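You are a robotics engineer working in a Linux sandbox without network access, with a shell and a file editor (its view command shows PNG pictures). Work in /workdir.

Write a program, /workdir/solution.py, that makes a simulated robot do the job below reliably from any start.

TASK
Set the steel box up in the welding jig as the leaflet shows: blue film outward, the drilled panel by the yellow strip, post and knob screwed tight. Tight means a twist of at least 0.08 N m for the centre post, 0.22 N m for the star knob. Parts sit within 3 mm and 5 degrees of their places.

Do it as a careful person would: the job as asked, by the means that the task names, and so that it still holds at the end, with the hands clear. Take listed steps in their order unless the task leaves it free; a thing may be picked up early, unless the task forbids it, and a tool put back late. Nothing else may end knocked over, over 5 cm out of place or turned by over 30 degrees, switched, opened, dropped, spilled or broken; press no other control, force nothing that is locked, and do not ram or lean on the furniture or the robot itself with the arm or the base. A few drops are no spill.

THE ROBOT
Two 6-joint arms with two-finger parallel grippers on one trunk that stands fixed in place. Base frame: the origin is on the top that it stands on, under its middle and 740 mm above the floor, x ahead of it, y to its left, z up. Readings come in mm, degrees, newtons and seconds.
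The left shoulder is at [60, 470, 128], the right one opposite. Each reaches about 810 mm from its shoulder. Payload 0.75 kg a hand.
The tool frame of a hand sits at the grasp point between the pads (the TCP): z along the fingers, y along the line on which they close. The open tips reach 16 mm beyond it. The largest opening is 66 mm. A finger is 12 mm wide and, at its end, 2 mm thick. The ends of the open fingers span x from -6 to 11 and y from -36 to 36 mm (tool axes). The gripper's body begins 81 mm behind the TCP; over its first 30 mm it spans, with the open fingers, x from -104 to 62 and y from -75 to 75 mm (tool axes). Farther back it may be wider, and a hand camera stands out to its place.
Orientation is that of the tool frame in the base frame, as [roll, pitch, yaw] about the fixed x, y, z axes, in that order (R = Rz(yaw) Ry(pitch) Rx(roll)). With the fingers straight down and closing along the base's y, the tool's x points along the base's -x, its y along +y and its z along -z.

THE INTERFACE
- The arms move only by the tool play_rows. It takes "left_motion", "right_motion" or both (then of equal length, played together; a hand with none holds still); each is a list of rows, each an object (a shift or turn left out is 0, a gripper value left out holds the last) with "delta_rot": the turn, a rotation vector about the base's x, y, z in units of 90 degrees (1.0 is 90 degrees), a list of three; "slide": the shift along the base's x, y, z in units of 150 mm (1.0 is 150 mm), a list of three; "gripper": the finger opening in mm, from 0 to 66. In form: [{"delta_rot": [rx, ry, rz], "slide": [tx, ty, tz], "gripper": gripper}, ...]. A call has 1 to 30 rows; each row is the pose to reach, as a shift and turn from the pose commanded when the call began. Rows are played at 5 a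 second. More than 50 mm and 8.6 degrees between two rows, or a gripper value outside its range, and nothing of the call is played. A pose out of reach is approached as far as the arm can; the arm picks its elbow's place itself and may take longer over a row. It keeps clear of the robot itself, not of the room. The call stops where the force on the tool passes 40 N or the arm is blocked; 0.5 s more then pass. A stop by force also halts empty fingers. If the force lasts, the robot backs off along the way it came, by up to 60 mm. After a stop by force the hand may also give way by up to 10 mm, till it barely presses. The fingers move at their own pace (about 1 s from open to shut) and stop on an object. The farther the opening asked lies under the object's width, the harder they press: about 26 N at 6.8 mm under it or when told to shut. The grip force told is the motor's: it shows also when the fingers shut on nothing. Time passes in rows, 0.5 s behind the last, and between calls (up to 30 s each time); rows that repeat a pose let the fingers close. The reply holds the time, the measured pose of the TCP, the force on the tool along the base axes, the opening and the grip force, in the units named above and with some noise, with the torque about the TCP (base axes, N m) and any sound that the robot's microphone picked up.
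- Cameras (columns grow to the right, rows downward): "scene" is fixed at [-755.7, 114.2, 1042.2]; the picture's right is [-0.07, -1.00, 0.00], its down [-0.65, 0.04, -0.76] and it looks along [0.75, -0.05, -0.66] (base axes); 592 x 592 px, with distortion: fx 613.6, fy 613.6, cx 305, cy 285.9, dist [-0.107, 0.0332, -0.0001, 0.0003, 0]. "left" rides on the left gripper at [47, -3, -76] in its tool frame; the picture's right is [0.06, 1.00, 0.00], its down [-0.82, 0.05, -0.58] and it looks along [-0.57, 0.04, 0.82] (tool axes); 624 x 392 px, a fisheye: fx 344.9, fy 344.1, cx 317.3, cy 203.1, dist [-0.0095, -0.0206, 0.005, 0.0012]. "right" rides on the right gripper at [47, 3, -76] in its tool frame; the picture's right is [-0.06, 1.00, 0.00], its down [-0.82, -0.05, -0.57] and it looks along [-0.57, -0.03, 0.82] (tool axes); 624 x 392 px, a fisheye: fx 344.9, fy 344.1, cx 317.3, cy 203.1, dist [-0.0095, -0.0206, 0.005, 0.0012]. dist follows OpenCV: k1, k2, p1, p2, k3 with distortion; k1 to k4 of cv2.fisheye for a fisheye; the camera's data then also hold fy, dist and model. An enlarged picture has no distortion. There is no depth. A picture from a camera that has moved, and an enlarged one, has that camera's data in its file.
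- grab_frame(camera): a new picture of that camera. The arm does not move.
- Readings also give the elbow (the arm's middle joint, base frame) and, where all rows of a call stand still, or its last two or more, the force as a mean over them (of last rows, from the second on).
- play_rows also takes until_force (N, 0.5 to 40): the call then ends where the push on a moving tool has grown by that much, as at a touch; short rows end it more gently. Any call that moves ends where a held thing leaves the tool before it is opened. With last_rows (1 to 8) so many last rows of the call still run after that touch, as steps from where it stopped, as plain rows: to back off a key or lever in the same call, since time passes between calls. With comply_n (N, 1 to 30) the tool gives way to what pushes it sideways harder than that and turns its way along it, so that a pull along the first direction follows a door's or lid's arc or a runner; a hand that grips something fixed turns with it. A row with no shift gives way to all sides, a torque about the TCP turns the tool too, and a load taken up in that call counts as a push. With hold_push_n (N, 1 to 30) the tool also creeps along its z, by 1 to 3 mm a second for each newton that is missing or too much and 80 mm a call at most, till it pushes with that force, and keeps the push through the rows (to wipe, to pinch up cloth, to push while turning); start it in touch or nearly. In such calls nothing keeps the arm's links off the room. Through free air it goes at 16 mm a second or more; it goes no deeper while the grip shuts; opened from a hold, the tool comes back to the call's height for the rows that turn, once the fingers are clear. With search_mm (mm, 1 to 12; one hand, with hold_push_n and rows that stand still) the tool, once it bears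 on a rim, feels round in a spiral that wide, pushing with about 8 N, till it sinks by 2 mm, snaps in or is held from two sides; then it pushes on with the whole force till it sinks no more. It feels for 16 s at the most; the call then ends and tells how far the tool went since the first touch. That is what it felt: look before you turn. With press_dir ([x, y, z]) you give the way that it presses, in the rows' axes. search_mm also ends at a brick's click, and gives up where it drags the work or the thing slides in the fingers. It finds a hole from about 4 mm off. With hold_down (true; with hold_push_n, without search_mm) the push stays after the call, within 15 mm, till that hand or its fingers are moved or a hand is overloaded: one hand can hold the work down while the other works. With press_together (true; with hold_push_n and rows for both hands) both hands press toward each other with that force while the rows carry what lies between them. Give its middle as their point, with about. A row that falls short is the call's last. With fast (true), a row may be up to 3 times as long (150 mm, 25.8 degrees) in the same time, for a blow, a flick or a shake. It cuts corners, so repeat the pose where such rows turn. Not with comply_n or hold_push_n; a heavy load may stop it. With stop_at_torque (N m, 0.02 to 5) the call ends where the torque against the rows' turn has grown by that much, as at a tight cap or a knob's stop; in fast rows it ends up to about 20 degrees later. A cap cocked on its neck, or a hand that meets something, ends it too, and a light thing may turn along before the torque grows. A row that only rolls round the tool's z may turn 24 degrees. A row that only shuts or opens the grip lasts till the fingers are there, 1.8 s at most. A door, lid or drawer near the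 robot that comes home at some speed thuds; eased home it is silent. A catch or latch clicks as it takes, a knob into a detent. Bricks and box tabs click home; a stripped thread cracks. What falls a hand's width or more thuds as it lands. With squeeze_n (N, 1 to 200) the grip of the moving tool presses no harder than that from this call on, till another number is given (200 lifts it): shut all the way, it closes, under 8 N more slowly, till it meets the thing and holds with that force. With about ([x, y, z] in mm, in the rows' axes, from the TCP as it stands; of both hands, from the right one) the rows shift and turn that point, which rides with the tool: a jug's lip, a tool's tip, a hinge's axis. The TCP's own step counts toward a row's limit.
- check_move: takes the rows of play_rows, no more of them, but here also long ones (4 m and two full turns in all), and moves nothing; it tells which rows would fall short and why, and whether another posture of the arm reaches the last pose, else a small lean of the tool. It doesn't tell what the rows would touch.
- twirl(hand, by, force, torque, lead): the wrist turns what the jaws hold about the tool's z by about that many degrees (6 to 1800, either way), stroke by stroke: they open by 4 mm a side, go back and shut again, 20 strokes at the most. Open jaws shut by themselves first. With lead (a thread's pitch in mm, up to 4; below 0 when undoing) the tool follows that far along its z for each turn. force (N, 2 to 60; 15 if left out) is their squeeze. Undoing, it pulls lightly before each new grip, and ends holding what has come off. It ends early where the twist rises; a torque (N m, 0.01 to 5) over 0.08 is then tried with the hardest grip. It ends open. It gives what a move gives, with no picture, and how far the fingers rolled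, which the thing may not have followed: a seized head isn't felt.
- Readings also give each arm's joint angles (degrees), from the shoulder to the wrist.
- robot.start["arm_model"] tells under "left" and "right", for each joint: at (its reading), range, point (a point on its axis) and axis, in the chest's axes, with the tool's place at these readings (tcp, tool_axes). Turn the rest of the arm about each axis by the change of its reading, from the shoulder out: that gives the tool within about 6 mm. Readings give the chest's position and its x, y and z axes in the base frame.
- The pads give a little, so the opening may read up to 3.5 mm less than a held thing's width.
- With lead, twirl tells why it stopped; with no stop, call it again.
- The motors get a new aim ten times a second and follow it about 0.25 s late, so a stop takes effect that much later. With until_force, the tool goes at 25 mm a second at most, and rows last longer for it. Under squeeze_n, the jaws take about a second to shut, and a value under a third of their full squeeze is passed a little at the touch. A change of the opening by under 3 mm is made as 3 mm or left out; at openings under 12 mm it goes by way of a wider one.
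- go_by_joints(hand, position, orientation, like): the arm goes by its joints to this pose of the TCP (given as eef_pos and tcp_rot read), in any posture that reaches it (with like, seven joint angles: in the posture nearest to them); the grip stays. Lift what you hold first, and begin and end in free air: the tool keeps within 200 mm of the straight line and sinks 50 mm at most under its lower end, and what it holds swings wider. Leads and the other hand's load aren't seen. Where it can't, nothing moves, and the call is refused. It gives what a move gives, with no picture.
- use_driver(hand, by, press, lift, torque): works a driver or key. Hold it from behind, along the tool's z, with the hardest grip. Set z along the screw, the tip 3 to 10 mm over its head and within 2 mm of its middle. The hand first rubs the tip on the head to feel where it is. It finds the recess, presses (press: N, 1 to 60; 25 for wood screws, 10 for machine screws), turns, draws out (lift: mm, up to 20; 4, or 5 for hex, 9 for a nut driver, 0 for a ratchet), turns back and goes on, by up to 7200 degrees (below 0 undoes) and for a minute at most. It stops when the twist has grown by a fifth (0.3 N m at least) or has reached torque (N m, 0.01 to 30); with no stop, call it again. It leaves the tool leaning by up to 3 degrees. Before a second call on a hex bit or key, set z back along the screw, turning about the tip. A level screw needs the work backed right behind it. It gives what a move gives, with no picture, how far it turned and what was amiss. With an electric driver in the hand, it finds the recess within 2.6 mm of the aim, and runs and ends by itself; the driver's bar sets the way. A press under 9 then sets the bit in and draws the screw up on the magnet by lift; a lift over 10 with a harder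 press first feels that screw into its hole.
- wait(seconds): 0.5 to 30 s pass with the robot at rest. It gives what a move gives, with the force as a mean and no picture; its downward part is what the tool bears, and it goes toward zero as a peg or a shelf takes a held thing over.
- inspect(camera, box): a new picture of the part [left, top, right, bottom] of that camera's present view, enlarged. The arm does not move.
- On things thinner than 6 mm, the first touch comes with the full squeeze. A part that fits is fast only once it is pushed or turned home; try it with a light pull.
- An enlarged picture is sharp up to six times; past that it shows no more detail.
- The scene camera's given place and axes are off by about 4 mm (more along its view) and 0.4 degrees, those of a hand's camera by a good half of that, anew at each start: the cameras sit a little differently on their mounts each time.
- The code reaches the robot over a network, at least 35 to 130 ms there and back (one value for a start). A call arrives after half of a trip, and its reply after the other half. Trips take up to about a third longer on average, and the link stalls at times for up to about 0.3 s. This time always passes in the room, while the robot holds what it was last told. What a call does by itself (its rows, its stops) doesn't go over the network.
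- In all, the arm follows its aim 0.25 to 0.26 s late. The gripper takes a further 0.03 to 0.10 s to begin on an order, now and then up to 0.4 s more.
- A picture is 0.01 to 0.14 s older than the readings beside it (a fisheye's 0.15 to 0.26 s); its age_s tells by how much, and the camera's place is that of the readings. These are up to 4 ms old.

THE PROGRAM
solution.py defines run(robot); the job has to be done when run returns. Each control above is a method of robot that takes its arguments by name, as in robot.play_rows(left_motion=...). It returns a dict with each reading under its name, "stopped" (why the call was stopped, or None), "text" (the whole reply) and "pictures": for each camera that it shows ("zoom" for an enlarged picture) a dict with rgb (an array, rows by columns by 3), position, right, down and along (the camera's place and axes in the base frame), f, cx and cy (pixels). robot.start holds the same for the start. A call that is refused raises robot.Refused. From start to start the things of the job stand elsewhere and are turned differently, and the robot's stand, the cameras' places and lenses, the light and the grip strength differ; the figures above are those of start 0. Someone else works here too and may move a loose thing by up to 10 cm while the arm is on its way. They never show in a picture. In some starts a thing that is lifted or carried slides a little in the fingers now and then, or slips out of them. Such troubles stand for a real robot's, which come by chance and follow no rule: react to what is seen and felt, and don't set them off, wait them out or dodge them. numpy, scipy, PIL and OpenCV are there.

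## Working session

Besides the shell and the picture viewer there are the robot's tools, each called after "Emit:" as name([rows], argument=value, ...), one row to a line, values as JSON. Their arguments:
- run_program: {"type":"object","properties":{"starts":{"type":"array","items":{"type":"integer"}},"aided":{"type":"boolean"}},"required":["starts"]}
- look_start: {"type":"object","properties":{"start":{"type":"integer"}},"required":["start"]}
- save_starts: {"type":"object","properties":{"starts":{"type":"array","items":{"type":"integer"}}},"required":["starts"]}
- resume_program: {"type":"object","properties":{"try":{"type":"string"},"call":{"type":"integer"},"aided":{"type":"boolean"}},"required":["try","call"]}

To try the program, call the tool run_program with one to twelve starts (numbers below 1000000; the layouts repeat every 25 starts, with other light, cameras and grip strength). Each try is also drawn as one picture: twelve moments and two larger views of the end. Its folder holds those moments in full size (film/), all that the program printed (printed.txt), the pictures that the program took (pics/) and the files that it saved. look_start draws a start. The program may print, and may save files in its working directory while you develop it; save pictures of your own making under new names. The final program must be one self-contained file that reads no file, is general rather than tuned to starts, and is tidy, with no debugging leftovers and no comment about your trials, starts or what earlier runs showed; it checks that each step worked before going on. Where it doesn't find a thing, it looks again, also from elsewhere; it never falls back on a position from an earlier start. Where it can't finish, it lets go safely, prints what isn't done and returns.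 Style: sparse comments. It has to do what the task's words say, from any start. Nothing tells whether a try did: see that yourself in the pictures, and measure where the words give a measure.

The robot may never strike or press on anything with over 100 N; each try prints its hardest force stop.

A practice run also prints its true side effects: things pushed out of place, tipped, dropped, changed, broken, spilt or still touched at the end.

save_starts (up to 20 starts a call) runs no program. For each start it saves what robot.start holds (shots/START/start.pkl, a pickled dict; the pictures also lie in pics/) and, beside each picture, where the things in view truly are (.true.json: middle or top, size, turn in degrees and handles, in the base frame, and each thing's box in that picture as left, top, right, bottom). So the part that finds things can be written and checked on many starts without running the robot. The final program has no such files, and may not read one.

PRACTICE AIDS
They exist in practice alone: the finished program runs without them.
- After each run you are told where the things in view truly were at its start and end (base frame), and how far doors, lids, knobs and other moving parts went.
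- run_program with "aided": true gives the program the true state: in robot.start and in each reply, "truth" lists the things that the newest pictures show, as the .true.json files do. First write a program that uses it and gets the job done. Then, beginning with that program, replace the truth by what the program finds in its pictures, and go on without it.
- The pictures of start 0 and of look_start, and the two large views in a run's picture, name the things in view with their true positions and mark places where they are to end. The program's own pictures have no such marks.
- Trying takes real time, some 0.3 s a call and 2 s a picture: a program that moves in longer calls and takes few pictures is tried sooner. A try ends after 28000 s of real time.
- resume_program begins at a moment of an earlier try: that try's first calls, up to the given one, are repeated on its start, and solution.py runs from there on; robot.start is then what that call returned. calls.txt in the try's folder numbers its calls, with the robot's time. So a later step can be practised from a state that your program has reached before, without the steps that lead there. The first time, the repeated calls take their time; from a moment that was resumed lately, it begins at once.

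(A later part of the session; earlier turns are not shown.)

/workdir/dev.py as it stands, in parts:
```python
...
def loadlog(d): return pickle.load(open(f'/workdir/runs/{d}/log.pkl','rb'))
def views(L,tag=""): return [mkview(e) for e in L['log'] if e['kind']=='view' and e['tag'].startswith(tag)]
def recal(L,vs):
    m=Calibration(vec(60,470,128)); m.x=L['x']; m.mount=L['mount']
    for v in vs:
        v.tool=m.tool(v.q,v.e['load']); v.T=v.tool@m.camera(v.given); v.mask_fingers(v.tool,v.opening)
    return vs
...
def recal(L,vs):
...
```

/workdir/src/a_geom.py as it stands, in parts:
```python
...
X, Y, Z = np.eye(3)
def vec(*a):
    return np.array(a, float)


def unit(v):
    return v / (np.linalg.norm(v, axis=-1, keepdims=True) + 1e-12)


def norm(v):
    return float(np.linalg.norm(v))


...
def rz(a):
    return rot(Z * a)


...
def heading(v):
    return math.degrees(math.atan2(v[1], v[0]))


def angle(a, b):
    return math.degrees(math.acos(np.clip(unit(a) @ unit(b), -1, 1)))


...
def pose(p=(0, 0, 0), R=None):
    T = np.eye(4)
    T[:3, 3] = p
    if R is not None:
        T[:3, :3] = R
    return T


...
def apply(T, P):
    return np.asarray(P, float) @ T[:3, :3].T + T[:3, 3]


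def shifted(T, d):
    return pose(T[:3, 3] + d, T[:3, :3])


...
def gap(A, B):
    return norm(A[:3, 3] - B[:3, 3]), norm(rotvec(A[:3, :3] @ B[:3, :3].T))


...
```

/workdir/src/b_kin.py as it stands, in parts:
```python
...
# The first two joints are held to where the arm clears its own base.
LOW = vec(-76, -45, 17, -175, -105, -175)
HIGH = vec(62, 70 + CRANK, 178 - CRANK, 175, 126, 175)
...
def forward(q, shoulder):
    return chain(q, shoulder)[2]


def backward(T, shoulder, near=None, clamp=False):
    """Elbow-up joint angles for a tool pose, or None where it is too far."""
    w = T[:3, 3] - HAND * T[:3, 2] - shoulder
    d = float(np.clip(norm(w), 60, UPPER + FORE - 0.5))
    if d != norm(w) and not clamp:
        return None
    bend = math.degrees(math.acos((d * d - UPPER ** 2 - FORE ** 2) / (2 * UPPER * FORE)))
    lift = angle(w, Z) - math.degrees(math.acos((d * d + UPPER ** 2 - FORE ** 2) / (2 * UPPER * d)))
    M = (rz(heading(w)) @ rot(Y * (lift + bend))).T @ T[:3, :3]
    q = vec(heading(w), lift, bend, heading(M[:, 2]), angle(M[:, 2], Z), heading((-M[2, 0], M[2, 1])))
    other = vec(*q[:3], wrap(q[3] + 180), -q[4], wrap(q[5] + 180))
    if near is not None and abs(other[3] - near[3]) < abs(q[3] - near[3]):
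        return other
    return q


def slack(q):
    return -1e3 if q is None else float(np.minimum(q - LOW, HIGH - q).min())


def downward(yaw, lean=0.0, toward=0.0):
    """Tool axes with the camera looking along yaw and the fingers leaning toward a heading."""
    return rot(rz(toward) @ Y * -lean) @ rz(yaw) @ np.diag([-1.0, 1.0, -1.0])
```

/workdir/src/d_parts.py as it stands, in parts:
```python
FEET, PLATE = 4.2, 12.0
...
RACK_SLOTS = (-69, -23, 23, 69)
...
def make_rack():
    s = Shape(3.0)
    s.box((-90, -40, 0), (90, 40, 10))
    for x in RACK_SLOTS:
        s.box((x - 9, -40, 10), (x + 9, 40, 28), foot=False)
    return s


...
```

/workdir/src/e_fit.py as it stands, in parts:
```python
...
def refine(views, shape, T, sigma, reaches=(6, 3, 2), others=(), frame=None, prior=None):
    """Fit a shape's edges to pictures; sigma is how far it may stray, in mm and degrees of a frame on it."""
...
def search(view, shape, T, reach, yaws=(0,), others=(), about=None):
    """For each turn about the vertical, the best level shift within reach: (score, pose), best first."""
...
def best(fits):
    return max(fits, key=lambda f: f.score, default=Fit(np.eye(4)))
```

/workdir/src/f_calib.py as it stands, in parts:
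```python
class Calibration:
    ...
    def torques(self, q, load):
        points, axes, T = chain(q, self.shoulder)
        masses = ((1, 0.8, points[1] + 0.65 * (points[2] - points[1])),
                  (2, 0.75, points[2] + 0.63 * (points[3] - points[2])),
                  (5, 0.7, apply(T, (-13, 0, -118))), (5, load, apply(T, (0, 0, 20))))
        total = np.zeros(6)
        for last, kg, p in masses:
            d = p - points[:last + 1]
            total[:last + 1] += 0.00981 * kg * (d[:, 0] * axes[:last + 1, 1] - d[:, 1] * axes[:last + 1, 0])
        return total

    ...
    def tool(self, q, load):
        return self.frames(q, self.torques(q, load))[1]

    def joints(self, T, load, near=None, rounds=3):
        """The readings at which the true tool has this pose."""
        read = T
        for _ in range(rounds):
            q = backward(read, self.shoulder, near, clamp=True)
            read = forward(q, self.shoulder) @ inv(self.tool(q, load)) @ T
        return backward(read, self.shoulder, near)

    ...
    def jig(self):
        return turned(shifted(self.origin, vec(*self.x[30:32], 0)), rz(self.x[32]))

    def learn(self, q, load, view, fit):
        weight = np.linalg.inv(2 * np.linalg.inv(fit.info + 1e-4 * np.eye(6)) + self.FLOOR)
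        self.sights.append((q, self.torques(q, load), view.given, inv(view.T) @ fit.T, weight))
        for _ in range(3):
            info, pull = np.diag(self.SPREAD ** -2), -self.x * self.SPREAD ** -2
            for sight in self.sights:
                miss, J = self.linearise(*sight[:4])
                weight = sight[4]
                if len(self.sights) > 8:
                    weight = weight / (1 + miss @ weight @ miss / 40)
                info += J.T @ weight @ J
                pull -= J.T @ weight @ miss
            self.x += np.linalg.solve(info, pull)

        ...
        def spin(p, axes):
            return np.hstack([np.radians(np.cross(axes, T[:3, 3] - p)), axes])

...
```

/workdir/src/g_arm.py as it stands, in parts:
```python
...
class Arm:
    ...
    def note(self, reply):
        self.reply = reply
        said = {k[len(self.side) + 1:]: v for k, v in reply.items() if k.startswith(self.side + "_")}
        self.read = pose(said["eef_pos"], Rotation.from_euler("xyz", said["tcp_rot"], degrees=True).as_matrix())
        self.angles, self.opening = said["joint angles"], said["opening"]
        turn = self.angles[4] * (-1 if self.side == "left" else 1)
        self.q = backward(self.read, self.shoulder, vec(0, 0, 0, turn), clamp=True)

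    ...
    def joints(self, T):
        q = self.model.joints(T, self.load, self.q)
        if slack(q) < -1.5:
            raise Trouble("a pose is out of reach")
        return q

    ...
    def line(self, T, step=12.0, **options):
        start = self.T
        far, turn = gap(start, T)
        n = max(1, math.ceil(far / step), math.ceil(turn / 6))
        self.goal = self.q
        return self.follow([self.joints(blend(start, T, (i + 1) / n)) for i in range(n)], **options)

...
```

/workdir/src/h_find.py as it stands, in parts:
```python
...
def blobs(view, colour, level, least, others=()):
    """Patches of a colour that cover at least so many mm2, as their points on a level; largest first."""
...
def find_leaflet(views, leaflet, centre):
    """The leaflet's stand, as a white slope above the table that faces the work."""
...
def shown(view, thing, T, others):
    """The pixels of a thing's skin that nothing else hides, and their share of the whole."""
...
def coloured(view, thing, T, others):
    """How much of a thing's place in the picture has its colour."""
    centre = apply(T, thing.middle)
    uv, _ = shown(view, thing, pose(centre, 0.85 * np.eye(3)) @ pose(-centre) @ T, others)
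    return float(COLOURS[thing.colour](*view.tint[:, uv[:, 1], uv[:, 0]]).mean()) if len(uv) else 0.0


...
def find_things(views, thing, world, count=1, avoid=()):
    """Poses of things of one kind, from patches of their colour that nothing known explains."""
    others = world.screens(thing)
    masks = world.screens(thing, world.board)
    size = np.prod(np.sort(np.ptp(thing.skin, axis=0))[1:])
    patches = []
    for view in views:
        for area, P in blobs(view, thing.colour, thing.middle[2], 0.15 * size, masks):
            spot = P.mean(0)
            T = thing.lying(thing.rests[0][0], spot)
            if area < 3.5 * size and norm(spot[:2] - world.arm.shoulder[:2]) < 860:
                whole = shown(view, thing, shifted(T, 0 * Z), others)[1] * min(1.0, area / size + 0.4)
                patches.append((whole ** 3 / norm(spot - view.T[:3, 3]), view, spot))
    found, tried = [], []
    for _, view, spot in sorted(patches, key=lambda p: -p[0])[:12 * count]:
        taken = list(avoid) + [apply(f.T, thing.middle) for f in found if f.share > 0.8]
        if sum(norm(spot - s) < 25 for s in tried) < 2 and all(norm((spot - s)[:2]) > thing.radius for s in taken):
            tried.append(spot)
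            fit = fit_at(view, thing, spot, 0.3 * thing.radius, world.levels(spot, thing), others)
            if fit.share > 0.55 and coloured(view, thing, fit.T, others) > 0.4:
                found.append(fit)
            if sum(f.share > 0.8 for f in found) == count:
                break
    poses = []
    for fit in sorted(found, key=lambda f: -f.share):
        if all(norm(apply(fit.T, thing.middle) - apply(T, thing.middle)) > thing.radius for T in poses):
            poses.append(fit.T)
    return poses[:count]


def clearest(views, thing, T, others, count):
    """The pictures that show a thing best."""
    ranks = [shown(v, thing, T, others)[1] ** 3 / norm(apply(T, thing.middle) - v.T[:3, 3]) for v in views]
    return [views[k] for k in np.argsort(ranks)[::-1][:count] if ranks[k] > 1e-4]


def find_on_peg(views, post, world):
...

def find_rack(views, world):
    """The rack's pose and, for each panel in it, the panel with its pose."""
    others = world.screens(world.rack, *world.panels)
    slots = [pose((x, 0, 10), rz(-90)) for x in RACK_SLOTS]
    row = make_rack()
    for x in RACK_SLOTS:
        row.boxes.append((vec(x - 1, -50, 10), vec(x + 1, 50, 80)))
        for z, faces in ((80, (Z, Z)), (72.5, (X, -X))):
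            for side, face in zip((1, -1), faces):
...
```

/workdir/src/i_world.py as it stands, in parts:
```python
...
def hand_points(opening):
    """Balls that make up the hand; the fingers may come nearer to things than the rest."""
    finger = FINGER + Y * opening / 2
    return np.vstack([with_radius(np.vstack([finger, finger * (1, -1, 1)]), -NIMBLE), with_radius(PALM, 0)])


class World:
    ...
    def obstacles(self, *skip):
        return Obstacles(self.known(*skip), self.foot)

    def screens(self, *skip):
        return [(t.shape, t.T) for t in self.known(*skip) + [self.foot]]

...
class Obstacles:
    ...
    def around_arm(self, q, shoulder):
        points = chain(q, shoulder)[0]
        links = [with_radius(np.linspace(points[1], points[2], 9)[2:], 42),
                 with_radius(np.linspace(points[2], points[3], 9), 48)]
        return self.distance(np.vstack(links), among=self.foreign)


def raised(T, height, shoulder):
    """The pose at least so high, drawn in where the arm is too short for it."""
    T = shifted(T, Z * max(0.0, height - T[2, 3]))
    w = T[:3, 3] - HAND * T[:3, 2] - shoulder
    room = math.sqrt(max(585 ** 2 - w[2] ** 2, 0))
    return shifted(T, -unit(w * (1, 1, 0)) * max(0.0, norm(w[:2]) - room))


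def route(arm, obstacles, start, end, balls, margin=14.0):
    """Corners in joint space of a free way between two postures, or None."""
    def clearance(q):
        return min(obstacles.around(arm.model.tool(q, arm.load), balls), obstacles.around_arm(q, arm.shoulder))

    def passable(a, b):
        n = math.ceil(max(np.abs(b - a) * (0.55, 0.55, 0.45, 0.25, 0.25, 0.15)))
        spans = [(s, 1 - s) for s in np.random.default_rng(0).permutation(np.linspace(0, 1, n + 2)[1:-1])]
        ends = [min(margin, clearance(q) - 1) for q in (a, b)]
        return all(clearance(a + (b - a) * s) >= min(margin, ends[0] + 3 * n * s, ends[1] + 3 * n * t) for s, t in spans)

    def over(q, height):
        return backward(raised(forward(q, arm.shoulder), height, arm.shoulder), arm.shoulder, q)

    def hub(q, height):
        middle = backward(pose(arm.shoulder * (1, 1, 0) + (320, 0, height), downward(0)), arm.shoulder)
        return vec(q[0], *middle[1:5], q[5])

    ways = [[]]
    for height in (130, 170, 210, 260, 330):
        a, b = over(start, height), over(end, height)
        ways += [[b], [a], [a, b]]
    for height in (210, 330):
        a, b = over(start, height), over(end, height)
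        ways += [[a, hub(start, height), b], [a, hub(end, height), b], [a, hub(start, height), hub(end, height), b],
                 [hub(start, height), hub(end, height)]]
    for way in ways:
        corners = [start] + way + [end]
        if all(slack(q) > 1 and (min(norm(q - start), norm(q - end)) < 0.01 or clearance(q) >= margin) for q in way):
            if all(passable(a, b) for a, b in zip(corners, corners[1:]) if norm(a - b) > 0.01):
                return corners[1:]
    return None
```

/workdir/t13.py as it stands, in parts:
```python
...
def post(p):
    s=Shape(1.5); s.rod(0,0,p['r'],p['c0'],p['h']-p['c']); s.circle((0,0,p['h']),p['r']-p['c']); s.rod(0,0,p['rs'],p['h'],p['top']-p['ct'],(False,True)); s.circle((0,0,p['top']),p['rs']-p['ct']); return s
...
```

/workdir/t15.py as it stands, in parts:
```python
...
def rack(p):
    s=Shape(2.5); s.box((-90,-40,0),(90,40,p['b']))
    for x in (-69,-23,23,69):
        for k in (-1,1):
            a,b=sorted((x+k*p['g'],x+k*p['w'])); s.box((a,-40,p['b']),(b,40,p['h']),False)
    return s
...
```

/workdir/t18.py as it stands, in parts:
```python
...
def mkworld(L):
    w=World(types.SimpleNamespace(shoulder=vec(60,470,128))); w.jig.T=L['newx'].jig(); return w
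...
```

```bash
cd /workdir && python3 - <<'E'
s=open('src/h_find.py').read()
a=s.index('def find_rack')
s=s[:a]+'''def levelled(T, height=0.0):
    return pose((*T[:2, 3], height), rz(heading(T[:3, 0])))


def find_rack(views, world):
    """The rack, by the blue panels that stand in it."""
    others = world.screens(world.rack, *world.panels)
    row = make_rack()
    for x in RACK_SLOTS:
        row.boxes.append((vec(x - 1, -50, 10), vec(x + 1, 50, 80)))
        for side in (1, -1):
            for z, face in ((80, Z), (72.5, X * side)):
                row.line((x + side, -42, z), (x + side, 42, z), face)
    patches, fits = [], []
    for view in views:
        found = [P for area, P in blobs(view, "blue", 50, 500, others)
                 if area < 40000 and norm(P.mean(0) - world.arm.shoulder) < 700]
        groups = [np.vstack([Q for Q in found if norm(Q.mean(0) - P.mean(0)) < 170]) for P in found]
        patches += [(view, max(groups, key=len))] if groups else []
    for view, P in sorted(patches, key=lambda p: -len(p[1]))[:3]:
        for _, T in search(view, row, pose(P.mean(0) * (1, 1, 0)), 50, range(0, 180, 4), others)[:2]:
            fits += [refine([view], row, T @ pose(X * step), (8, 8, 0.1, 0.02, 0.02, 4), (4, 3, 2), others)
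                     for step in (-46, 0, 46)]
    return levelled(best(fits).T) if best(fits).share > 0.5 else None


def sort_panels(views, panels, world):
    """Which panel stands in which slot of the rack, and which way its film faces."""
    slots = [world.rack.T @ pose((x, 0, 10), rz(90)) for x in RACK_SLOTS]
    scores = np.zeros((len(slots), len(panels), 2))
    for i, slot in enumerate(slots):
        others = world.screens(*panels) + [(world.short[0].shape, T) for T in slots if T is not slot]
        for view in clearest(views, world.plain, slot, others, 5):
            for j, k in np.ndindex(len(panels), 2):
                T = slot @ pose(R=rz(180 * k))
                fit = refine([view], panels[j].shape, T, (2, 2, 1, 0.3, 0.3, 0.5), (3, 2), others)
                facing = unit(view.T[:3, 3] - T[:3, 3]) @ T[:3, 1]
                scores[i, j, k] += max(fit.score, -100) + 600 * facing * (coloured(view, panels[j], T, others) - 0.2)
    for i, j in zip(*linear_sum_assignment(-scores.max(2))):
        panels[j].T = slots[i] @ pose(R=rz(180 * scores[i, j].argmax())) if scores[i, j].max() > 100 else None
'''
s=s.replace('whole = shown(view, thing, shifted(T, 0 * Z), others)','whole = shown(view, thing, T, others)')
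open('src/h_find.py','w').write(s)

s=open('src/b_kin.py').read().replace('LOW = vec(-76, -45, 17, -175, -105, -175)','LOW = vec(-76, -45, 17, -175, 8, -175)')
s=s.replace('def backward(T, shoulder, near=None, clamp=False):','def backward(T, shoulder, clamp=False):')
a=s.index('    q = vec(heading(w)'); b=s.index('def slack')
s=s[:a]+'    return vec(heading(w), lift, bend, heading(M[:, 2]), angle(M[:, 2], Z), heading((-M[2, 0], M[2, 1])))\n\n\n'+s[b:]
open('src/b_kin.py','w').write(s)
s=open('src/f_calib.py').read().replace('def joints(self, T, load, near=None, rounds=3):','def joints(self, T, load):').replace('range(rounds)','range(3)').replace('self.shoulder, near, clamp','self.shoulder, clamp').replace('self.shoulder, near)','self.shoulder)')
open('src/f_calib.py','w').write(s)
s=open('src/g_arm.py').read().replace('''        turn = self.angles[4] * (-1 if self.side == "left" else 1)
        self.q = backward(self.read, self.shoulder, vec(0, 0, 0, turn), clamp=True)''','''        self.q = backward(self.read, self.shoulder, clamp=True)''').replace('self.model.joints(T, self.load, self.q)','self.model.joints(T, self.load)')
open('src/g_arm.py','w').write(s)

s=open('src/i_world.py').read()
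a=s.index('def route')
s=s[:a]+'''def route(arm, obstacles, start, end, balls, margin=14.0):
    """Corners in joint space of a free way between two postures, or None. It also keeps over any low stray thing."""
    def clearance(q):
        T = arm.model.tool(q, arm.load)
        return vec(obstacles.around(T, balls), obstacles.around_arm(q, arm.shoulder), apply(T, balls[:, :3])[:, 2].min() - 28)

    def passable(a, b):
        n = math.ceil(max(np.abs(b - a) * (0.55, 0.55, 0.45, 0.25, 0.25, 0.15)))
        first, last = clearance(a) - 1, clearance(b) - 1
        return all((clearance(a + (b - a) * s) >= np.minimum(margin, np.minimum(first + 4 * n * s, last + 4 * n * (1 - s)))).all()
                   for s in np.random.default_rng(0).permutation(np.linspace(0, 1, n + 2)[1:-1]))

    def over(q, height):
        return backward(raised(forward(q, arm.shoulder), height, arm.shoulder), arm.shoulder)

    def hub(q, height):
        middle = backward(pose(arm.shoulder * (1, 1, 0) + (320, 0, height), downward(0)), arm.shoulder)
        return vec(q[0], *middle[1:5], q[5])

    ways = [[]]
    for height in (110, 140, 175, 215, 260, 330):
        a, b = over(start, height), over(end, height)
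        ways += [[b], [a], [a, b]]
    for height in (215, 260, 330):
        a, b = over(start, height), over(end, height)
        ways += [[a, hub(start, height), b], [a, hub(end, height), b], [a, hub(start, height), hub(end, height), b],
                 [hub(start, height), hub(end, height)]]
    for way in ways:
        if all(slack(q) > min(1, slack(start), slack(end)) - 0.5 for q in way):
            corners = [start] + [q for q in way if min(norm(q - start), norm(q - end)) > 0.01] + [end]
            if all(clearance(q).min() >= margin for q in corners[1:-1]) and all(map(passable, corners, corners[1:])):
                return corners[1:]
    return None
'''
open('src/i_world.py','w').write(s)
E
git init -q . 2>/dev/null; printf 'runs\nshots\npics\nstart0\n*.pkl\n*.png\n__pycache__\n' > .gitignore; git add -A >/dev/null 2>&1; git -c user.name=me -c user.email=me@x commit -qm "models, finders" ; mv src/j_job.py /tmp/j_old.py
cat > src/j_plan.py <<'E'


def lean(T):
    return angle(T[:3, 2], -Z)


def backed(T, distance):
    return T @ pose(-Z * distance)


class Seat:
    """Where a part is to go: poses on a base, and the heights over them at which it has to enter something."""

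    def __init__(self, base, poses, gates=(), bulge=0.0, plumb=False):
        self.base, self.poses, self.gates, self.bulge, self.plumb = base, poses, gates, bulge, plumb
        self.hover = max([*gates, 70 * (bulge > 0)]) + 22

    def goal(self, k):
        return self.poses[k] if self.base is None else self.base.T @ self.poses[k]


class Planner:
    """Weighs holds and places by the arm's reach and the room round the hand."""

    STEEPEST = 61.0
    STANDOFF = 50.0

    def __init__(self, arm, world):
        self.arm, self.world = arm, world
        self.barred = []

    def strain(self, poses, obstacles, opening, load):
        """How awkward it is to go through these poses; infinite where it cannot be done."""
        balls, reach, room = hand_points(opening), 30.0, 25.0
        if any(far < 12 and turn < 5 for far, turn in (gap(poses[0], T) for T in self.barred)):
            return math.inf
        postures = []
        for T in poses:
            if slack(backward(T, self.arm.shoulder, clamp=True) + Z[2] * vec(0, 0, 12, 0, 0, 0)) < -12:
                return math.inf
            postures.append(self.arm.model.joints(T, load))
            reach = min(reach, slack(postures[-1]))
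            if reach < 0.3:
                return math.inf
        for T in poses:
            room = min(room, obstacles.around(T, balls, limit=25))
            if room < 6.2:
                return math.inf
        if np.ptp(postures, axis=0).max() > 40 or obstacles.around_arm(postures[0], self.arm.shoulder) < 10:
            return math.inf
        return 5 / (1.5 + reach) + 3 / (room - 5) + (lean(poses[0]) / 40) ** 2

    def standoff(self, T):
        return shifted(backed(T, self.STANDOFF), Z * lean(T) / 4)

    def taking(self, part, T, width, obstacles):
        """The cost of taking a part with the tool at T, and the opening to come with."""
        for spare, extra in ((16, 0.0), (9, 0.7)):
            opening = min(66.0, width + spare)
            way = [T, backed(T, 12), backed(T, 25), self.standoff(T)]
            cost = self.strain(way, obstacles, opening, 0.0)
            if cost < math.inf:
                lifts = slack(self.arm.model.joints(shifted(T, Z * 25), part.mass)) > 0
                return cost + extra if lifts else math.inf, opening
        return math.inf, 66.0

    def placing(self, part, G, width, seat, obstacles):
        """The cost of the best of a seat's poses for a part held in this way, and that pose's number."""
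        options = [(math.inf, 0)]
        for k in range(len(seat.poses)):
            T = seat.goal(k) @ G
            if lean(T) < (4 if seat.plumb else self.STEEPEST) and (lean(T) / 40) ** 2 + 0.3 < min(options)[0]:
                way = [T, backed(T, 20), self.standoff(T), shifted(T, Z * 15), shifted(T, Z * seat.hover)]
                options.append((self.strain(way, obstacles, min(66.0, width + 8), part.mass), k))
        return min(options)

    def choose(self, part, seat):
        """The best way to take a part for a seat: cost, grip, the tool's pose on the part, opening; or None."""
        around, without = self.world.obstacles(), self.world.obstacles(part)
        options, chosen = [], (math.inf,)
        for grip in part.grips:
            least = min(lean(seat.goal(k) @ grip.G) for k in range(len(seat.poses)))
            starts = [S @ grip.G for S in part.spins if lean(part.T @ S @ grip.G) < self.STEEPEST]
            if starts and least < self.STEEPEST:
                options.append((grip.cost + (least / 40) ** 2 + min(lean(part.T @ G) / 40 for G in starts) ** 2, grip, starts))
        for bound, grip, starts in sorted(options, key=lambda o: o[0]):
            if bound + 1.0 > chosen[0]:
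                break
            takes = [(*self.taking(part, part.T @ G, grip.width, around), G) for G in starts]
            cost, opening, G = min(takes, key=lambda t: t[0])
            if cost < math.inf:
                cost += grip.cost + self.placing(part, grip.G, grip.width, seat, without)[0]
                if cost < chosen[0]:
                    chosen = cost, grip, G, opening
        return chosen if chosen[0] < math.inf else None
E
cat > t21.py <<'E'
from t18 import *
def fullworld(d):
    L=loadlog(d); vs=recal(L,views(L,'calib')[3:]+views(L,'survey')); vs=[v for v in vs if v.fisheye]; w=mkworld(L)
    w.leaflet.T=find_leaflet(vs,w.leaflet.shape,w.jig.T[:3,3]).T; w.rack.T=find_rack(vs,w); sort_panels(vs,w.panels,w)
    for ths in ([w.board],w.blocks,[w.ring],[w.cover],[w.washer],[w.knob]):
        for th,T in zip(ths,find_things(vs,ths[0],w,len(ths))): th.T=T
    w.post.T=find_on_peg(vs,w.post,w); w.arm.model=L['newx']; w.arm.load=0
    return L,vs,w
def seats(w):
    P=PLATE; spin=lambda z:[pose(Z*z,rz(a)) for a in ANY_WAY]
    blocks=[pose(rz(a)@vec(0,r-9.65,P),rz(a)) for a,r in ((0,72.3),(180,72.3),(90,97.4),(-90,97.4))]
    slots=[B@pose((0,-11.55,5.5)) for B in blocks]
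    yield w.post,Seat(w.jig,spin(P+8),(3,))
    yield w.ring,Seat(w.jig,spin(P),(117,72))
    for b,B in zip(w.blocks,blocks): yield b,Seat(w.jig,[B],(15.6,))
    for p,S in zip(w.panels,[slots[1],slots[0],slots[2],slots[3]]): yield p,Seat(w.jig,[S],(22.5,))
    yield w.cover,Seat(w.jig,[pose(Z*(P+69.5),rz(a)) for a in (0,180)],(41,6))
    yield w.washer,Seat(w.jig,spin(P+99.5),(17,))
    yield w.knob,Seat(w.jig,spin(P+114),(3,),plumb=True)
if __name__=='__main__':
  for d in sys.argv[1:]:
    L,vs,w=fullworld(d); pl=Planner(w.arm,w); print(d)
    for part,seat in seats(w):
        t=time.time(); c=pl.choose(part,seat)
        if c is None: print('  ',part.name,'none',round(time.time()-t,1)); part.T=seat.goal(0); continue
        cost,grip,G,op=c; k=pl.placing(part,grip.G,grip.width,seat,w.obstacles(part))[1]; A,B=part.T@G,seat.goal(k)@grip.G
        print('  ',part.name,'cost %.1f w%d op%d lean %d %d'%(cost,grip.width,op,lean(A)*np.sign(-A[2,0]),lean(B)*np.sign(-B[2,0])),w.arm.model.joints(A,0).round(),w.arm.model.joints(B,0).round(),round(time.time()-t,1))
        part.T=seat.goal(k)
E
python3 t21.py 020_start0 020_start1
```

```text
020_start0
   centre post cost 0.8 w16 op32 lean 0 0 [ -5.  48.  54.  -0.  77. 145.] [-42.  13. 105.  -0.  61.  96.] 0.5
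   purge ring cost 5.3 w42 op58 lean 45 45 [ 14.  52.  69. -57.  43.  93.] [-18.  31. 103. -41.  73. 141.] 9.3
   slotted block cost 4.0 w18 op34 lean 29 30 [ -67.   52.   60.   30.   74. -106.] [-27.  31.  94. -31.  67. 125.] 1.0
   slotted block cost 3.5 w18 op34 lean -29 -30 [-56.  40.  83. -33.  64. -64.] [-20.  17. 116. -31.  63. -45.] 0.8
   slotted block cost 2.8 w56 op66 lean -6 -7 [-44.  46.  67.   5.  70.  48.] [-24.  21. 104.  -9.  56. -62.] 1.0
   slotted block cost 3.9 w18 op34 lean -30 -30 [-73.  14. 124. -49.  30. -85.] [-52.  37.  84.  -4.  88.  -4.] 0.3
   drilled panel cost 0.9 w2 op18 lean 0 0 [   4.   23.   93.   -1.   63. -111.] [-40.   3. 115.  -1.  60. -82.] 0.0
   long panel cost 0.9 w2 op18 lean 0 0 [   6.   30.   82.   -1.   67. -109.] [-42.  21.  93.  -0.  65.  95.] 0.0
   short panel cost 0.8 w2 op18 lean 0 0 [  -3.    9.  111.   -1.   59. -118.] [-29.  15. 101.  -1.  63.  19.] 0.0
   short panel cost 0.9 w2 op18 lean 0 0 [ -0.  17. 102.  -1.  61.  64.] [-54.  14. 103.  -0.  62.  -7.] 0.0
   cover cost 3.3 w24 op40 lean -21 -22 [-73.  62.  40. -22.  80. -80.] [ -28.    3.  114.  -25.   53. -103.] 4.2
   washer cost 6.6 w30 op46 lean 45 45 [ -5.  75.  24. -28.  41.  42.] [-15.   8. 113. -50.  67. 116.] 3.3
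   star knob none 0.1
020_start1
   centre post cost 1.5 w16 op32 lean -22 -22 [ -3.  58.  38.  12.  63. 148.] [-43.  15. 106.  17.  74.  40.] 0.8
   purge ring cost 5.3 w42 op58 lean 45 45 [ -0.  60.  54. -50.  55.  91.] [ -4.  25. 115. -42.  69. 142.] 8.4
   slotted block cost 3.3 w56 op66 lean -14 -15 [-62.  21. 110. -19.  49. -77.] [-35.  28.  95.   3.  70.   9.] 0.9
   slotted block none 0.5
   slotted block cost 2.8 w56 op66 lean -7 -7 [-29.  40.  78.  -8.  61. -81.] [-13.  18. 109.  -7.  56. -53.] 0.7
   slotted block cost 3.8 w18 op34 lean 29 30 [ -53.   52.   60.    9.   95. -164.] [-47.  -7. 141.   3.  14.  -4.] 1.1
   drilled panel cost 0.9 w2 op18 lean 0 0 [   4.   34.   76.    0.   68. -137.] [-27.  -4. 122.   0.  60. -72.] 0.0
   long panel cost 0.9 w2 op18 lean 0 0 [   8.   40.   66.    0.   72. -133.] [-33.  13. 104.   0.  62. 102.] 0.0
   short panel cost 0.9 w2 op18 lean 0 0 [  -5.   24.   91.    0.   63. -147.] [-18.  10. 107.   0.  61.  27.] 0.0
   short panel cost 0.8 w2 op18 lean 0 0 [-1. 29. 83.  0. 66. 38.] [-46.   3. 115.   0.  60.  -1.] 0.0
   cover cost 2.0 w24 op40 lean -7 -7 [-66.  52.  56.  -8.  70. -94.] [-34.   7. 106.   4.  72.  25.] 7.0
   washer cost 4.1 w30 op46 lean 30 30 [18. 67. 35. -2. 47.  4.] [-10.   1. 114. -32.  70. 107.] 3.0
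   star knob none 1.7bash: git: command not found
```

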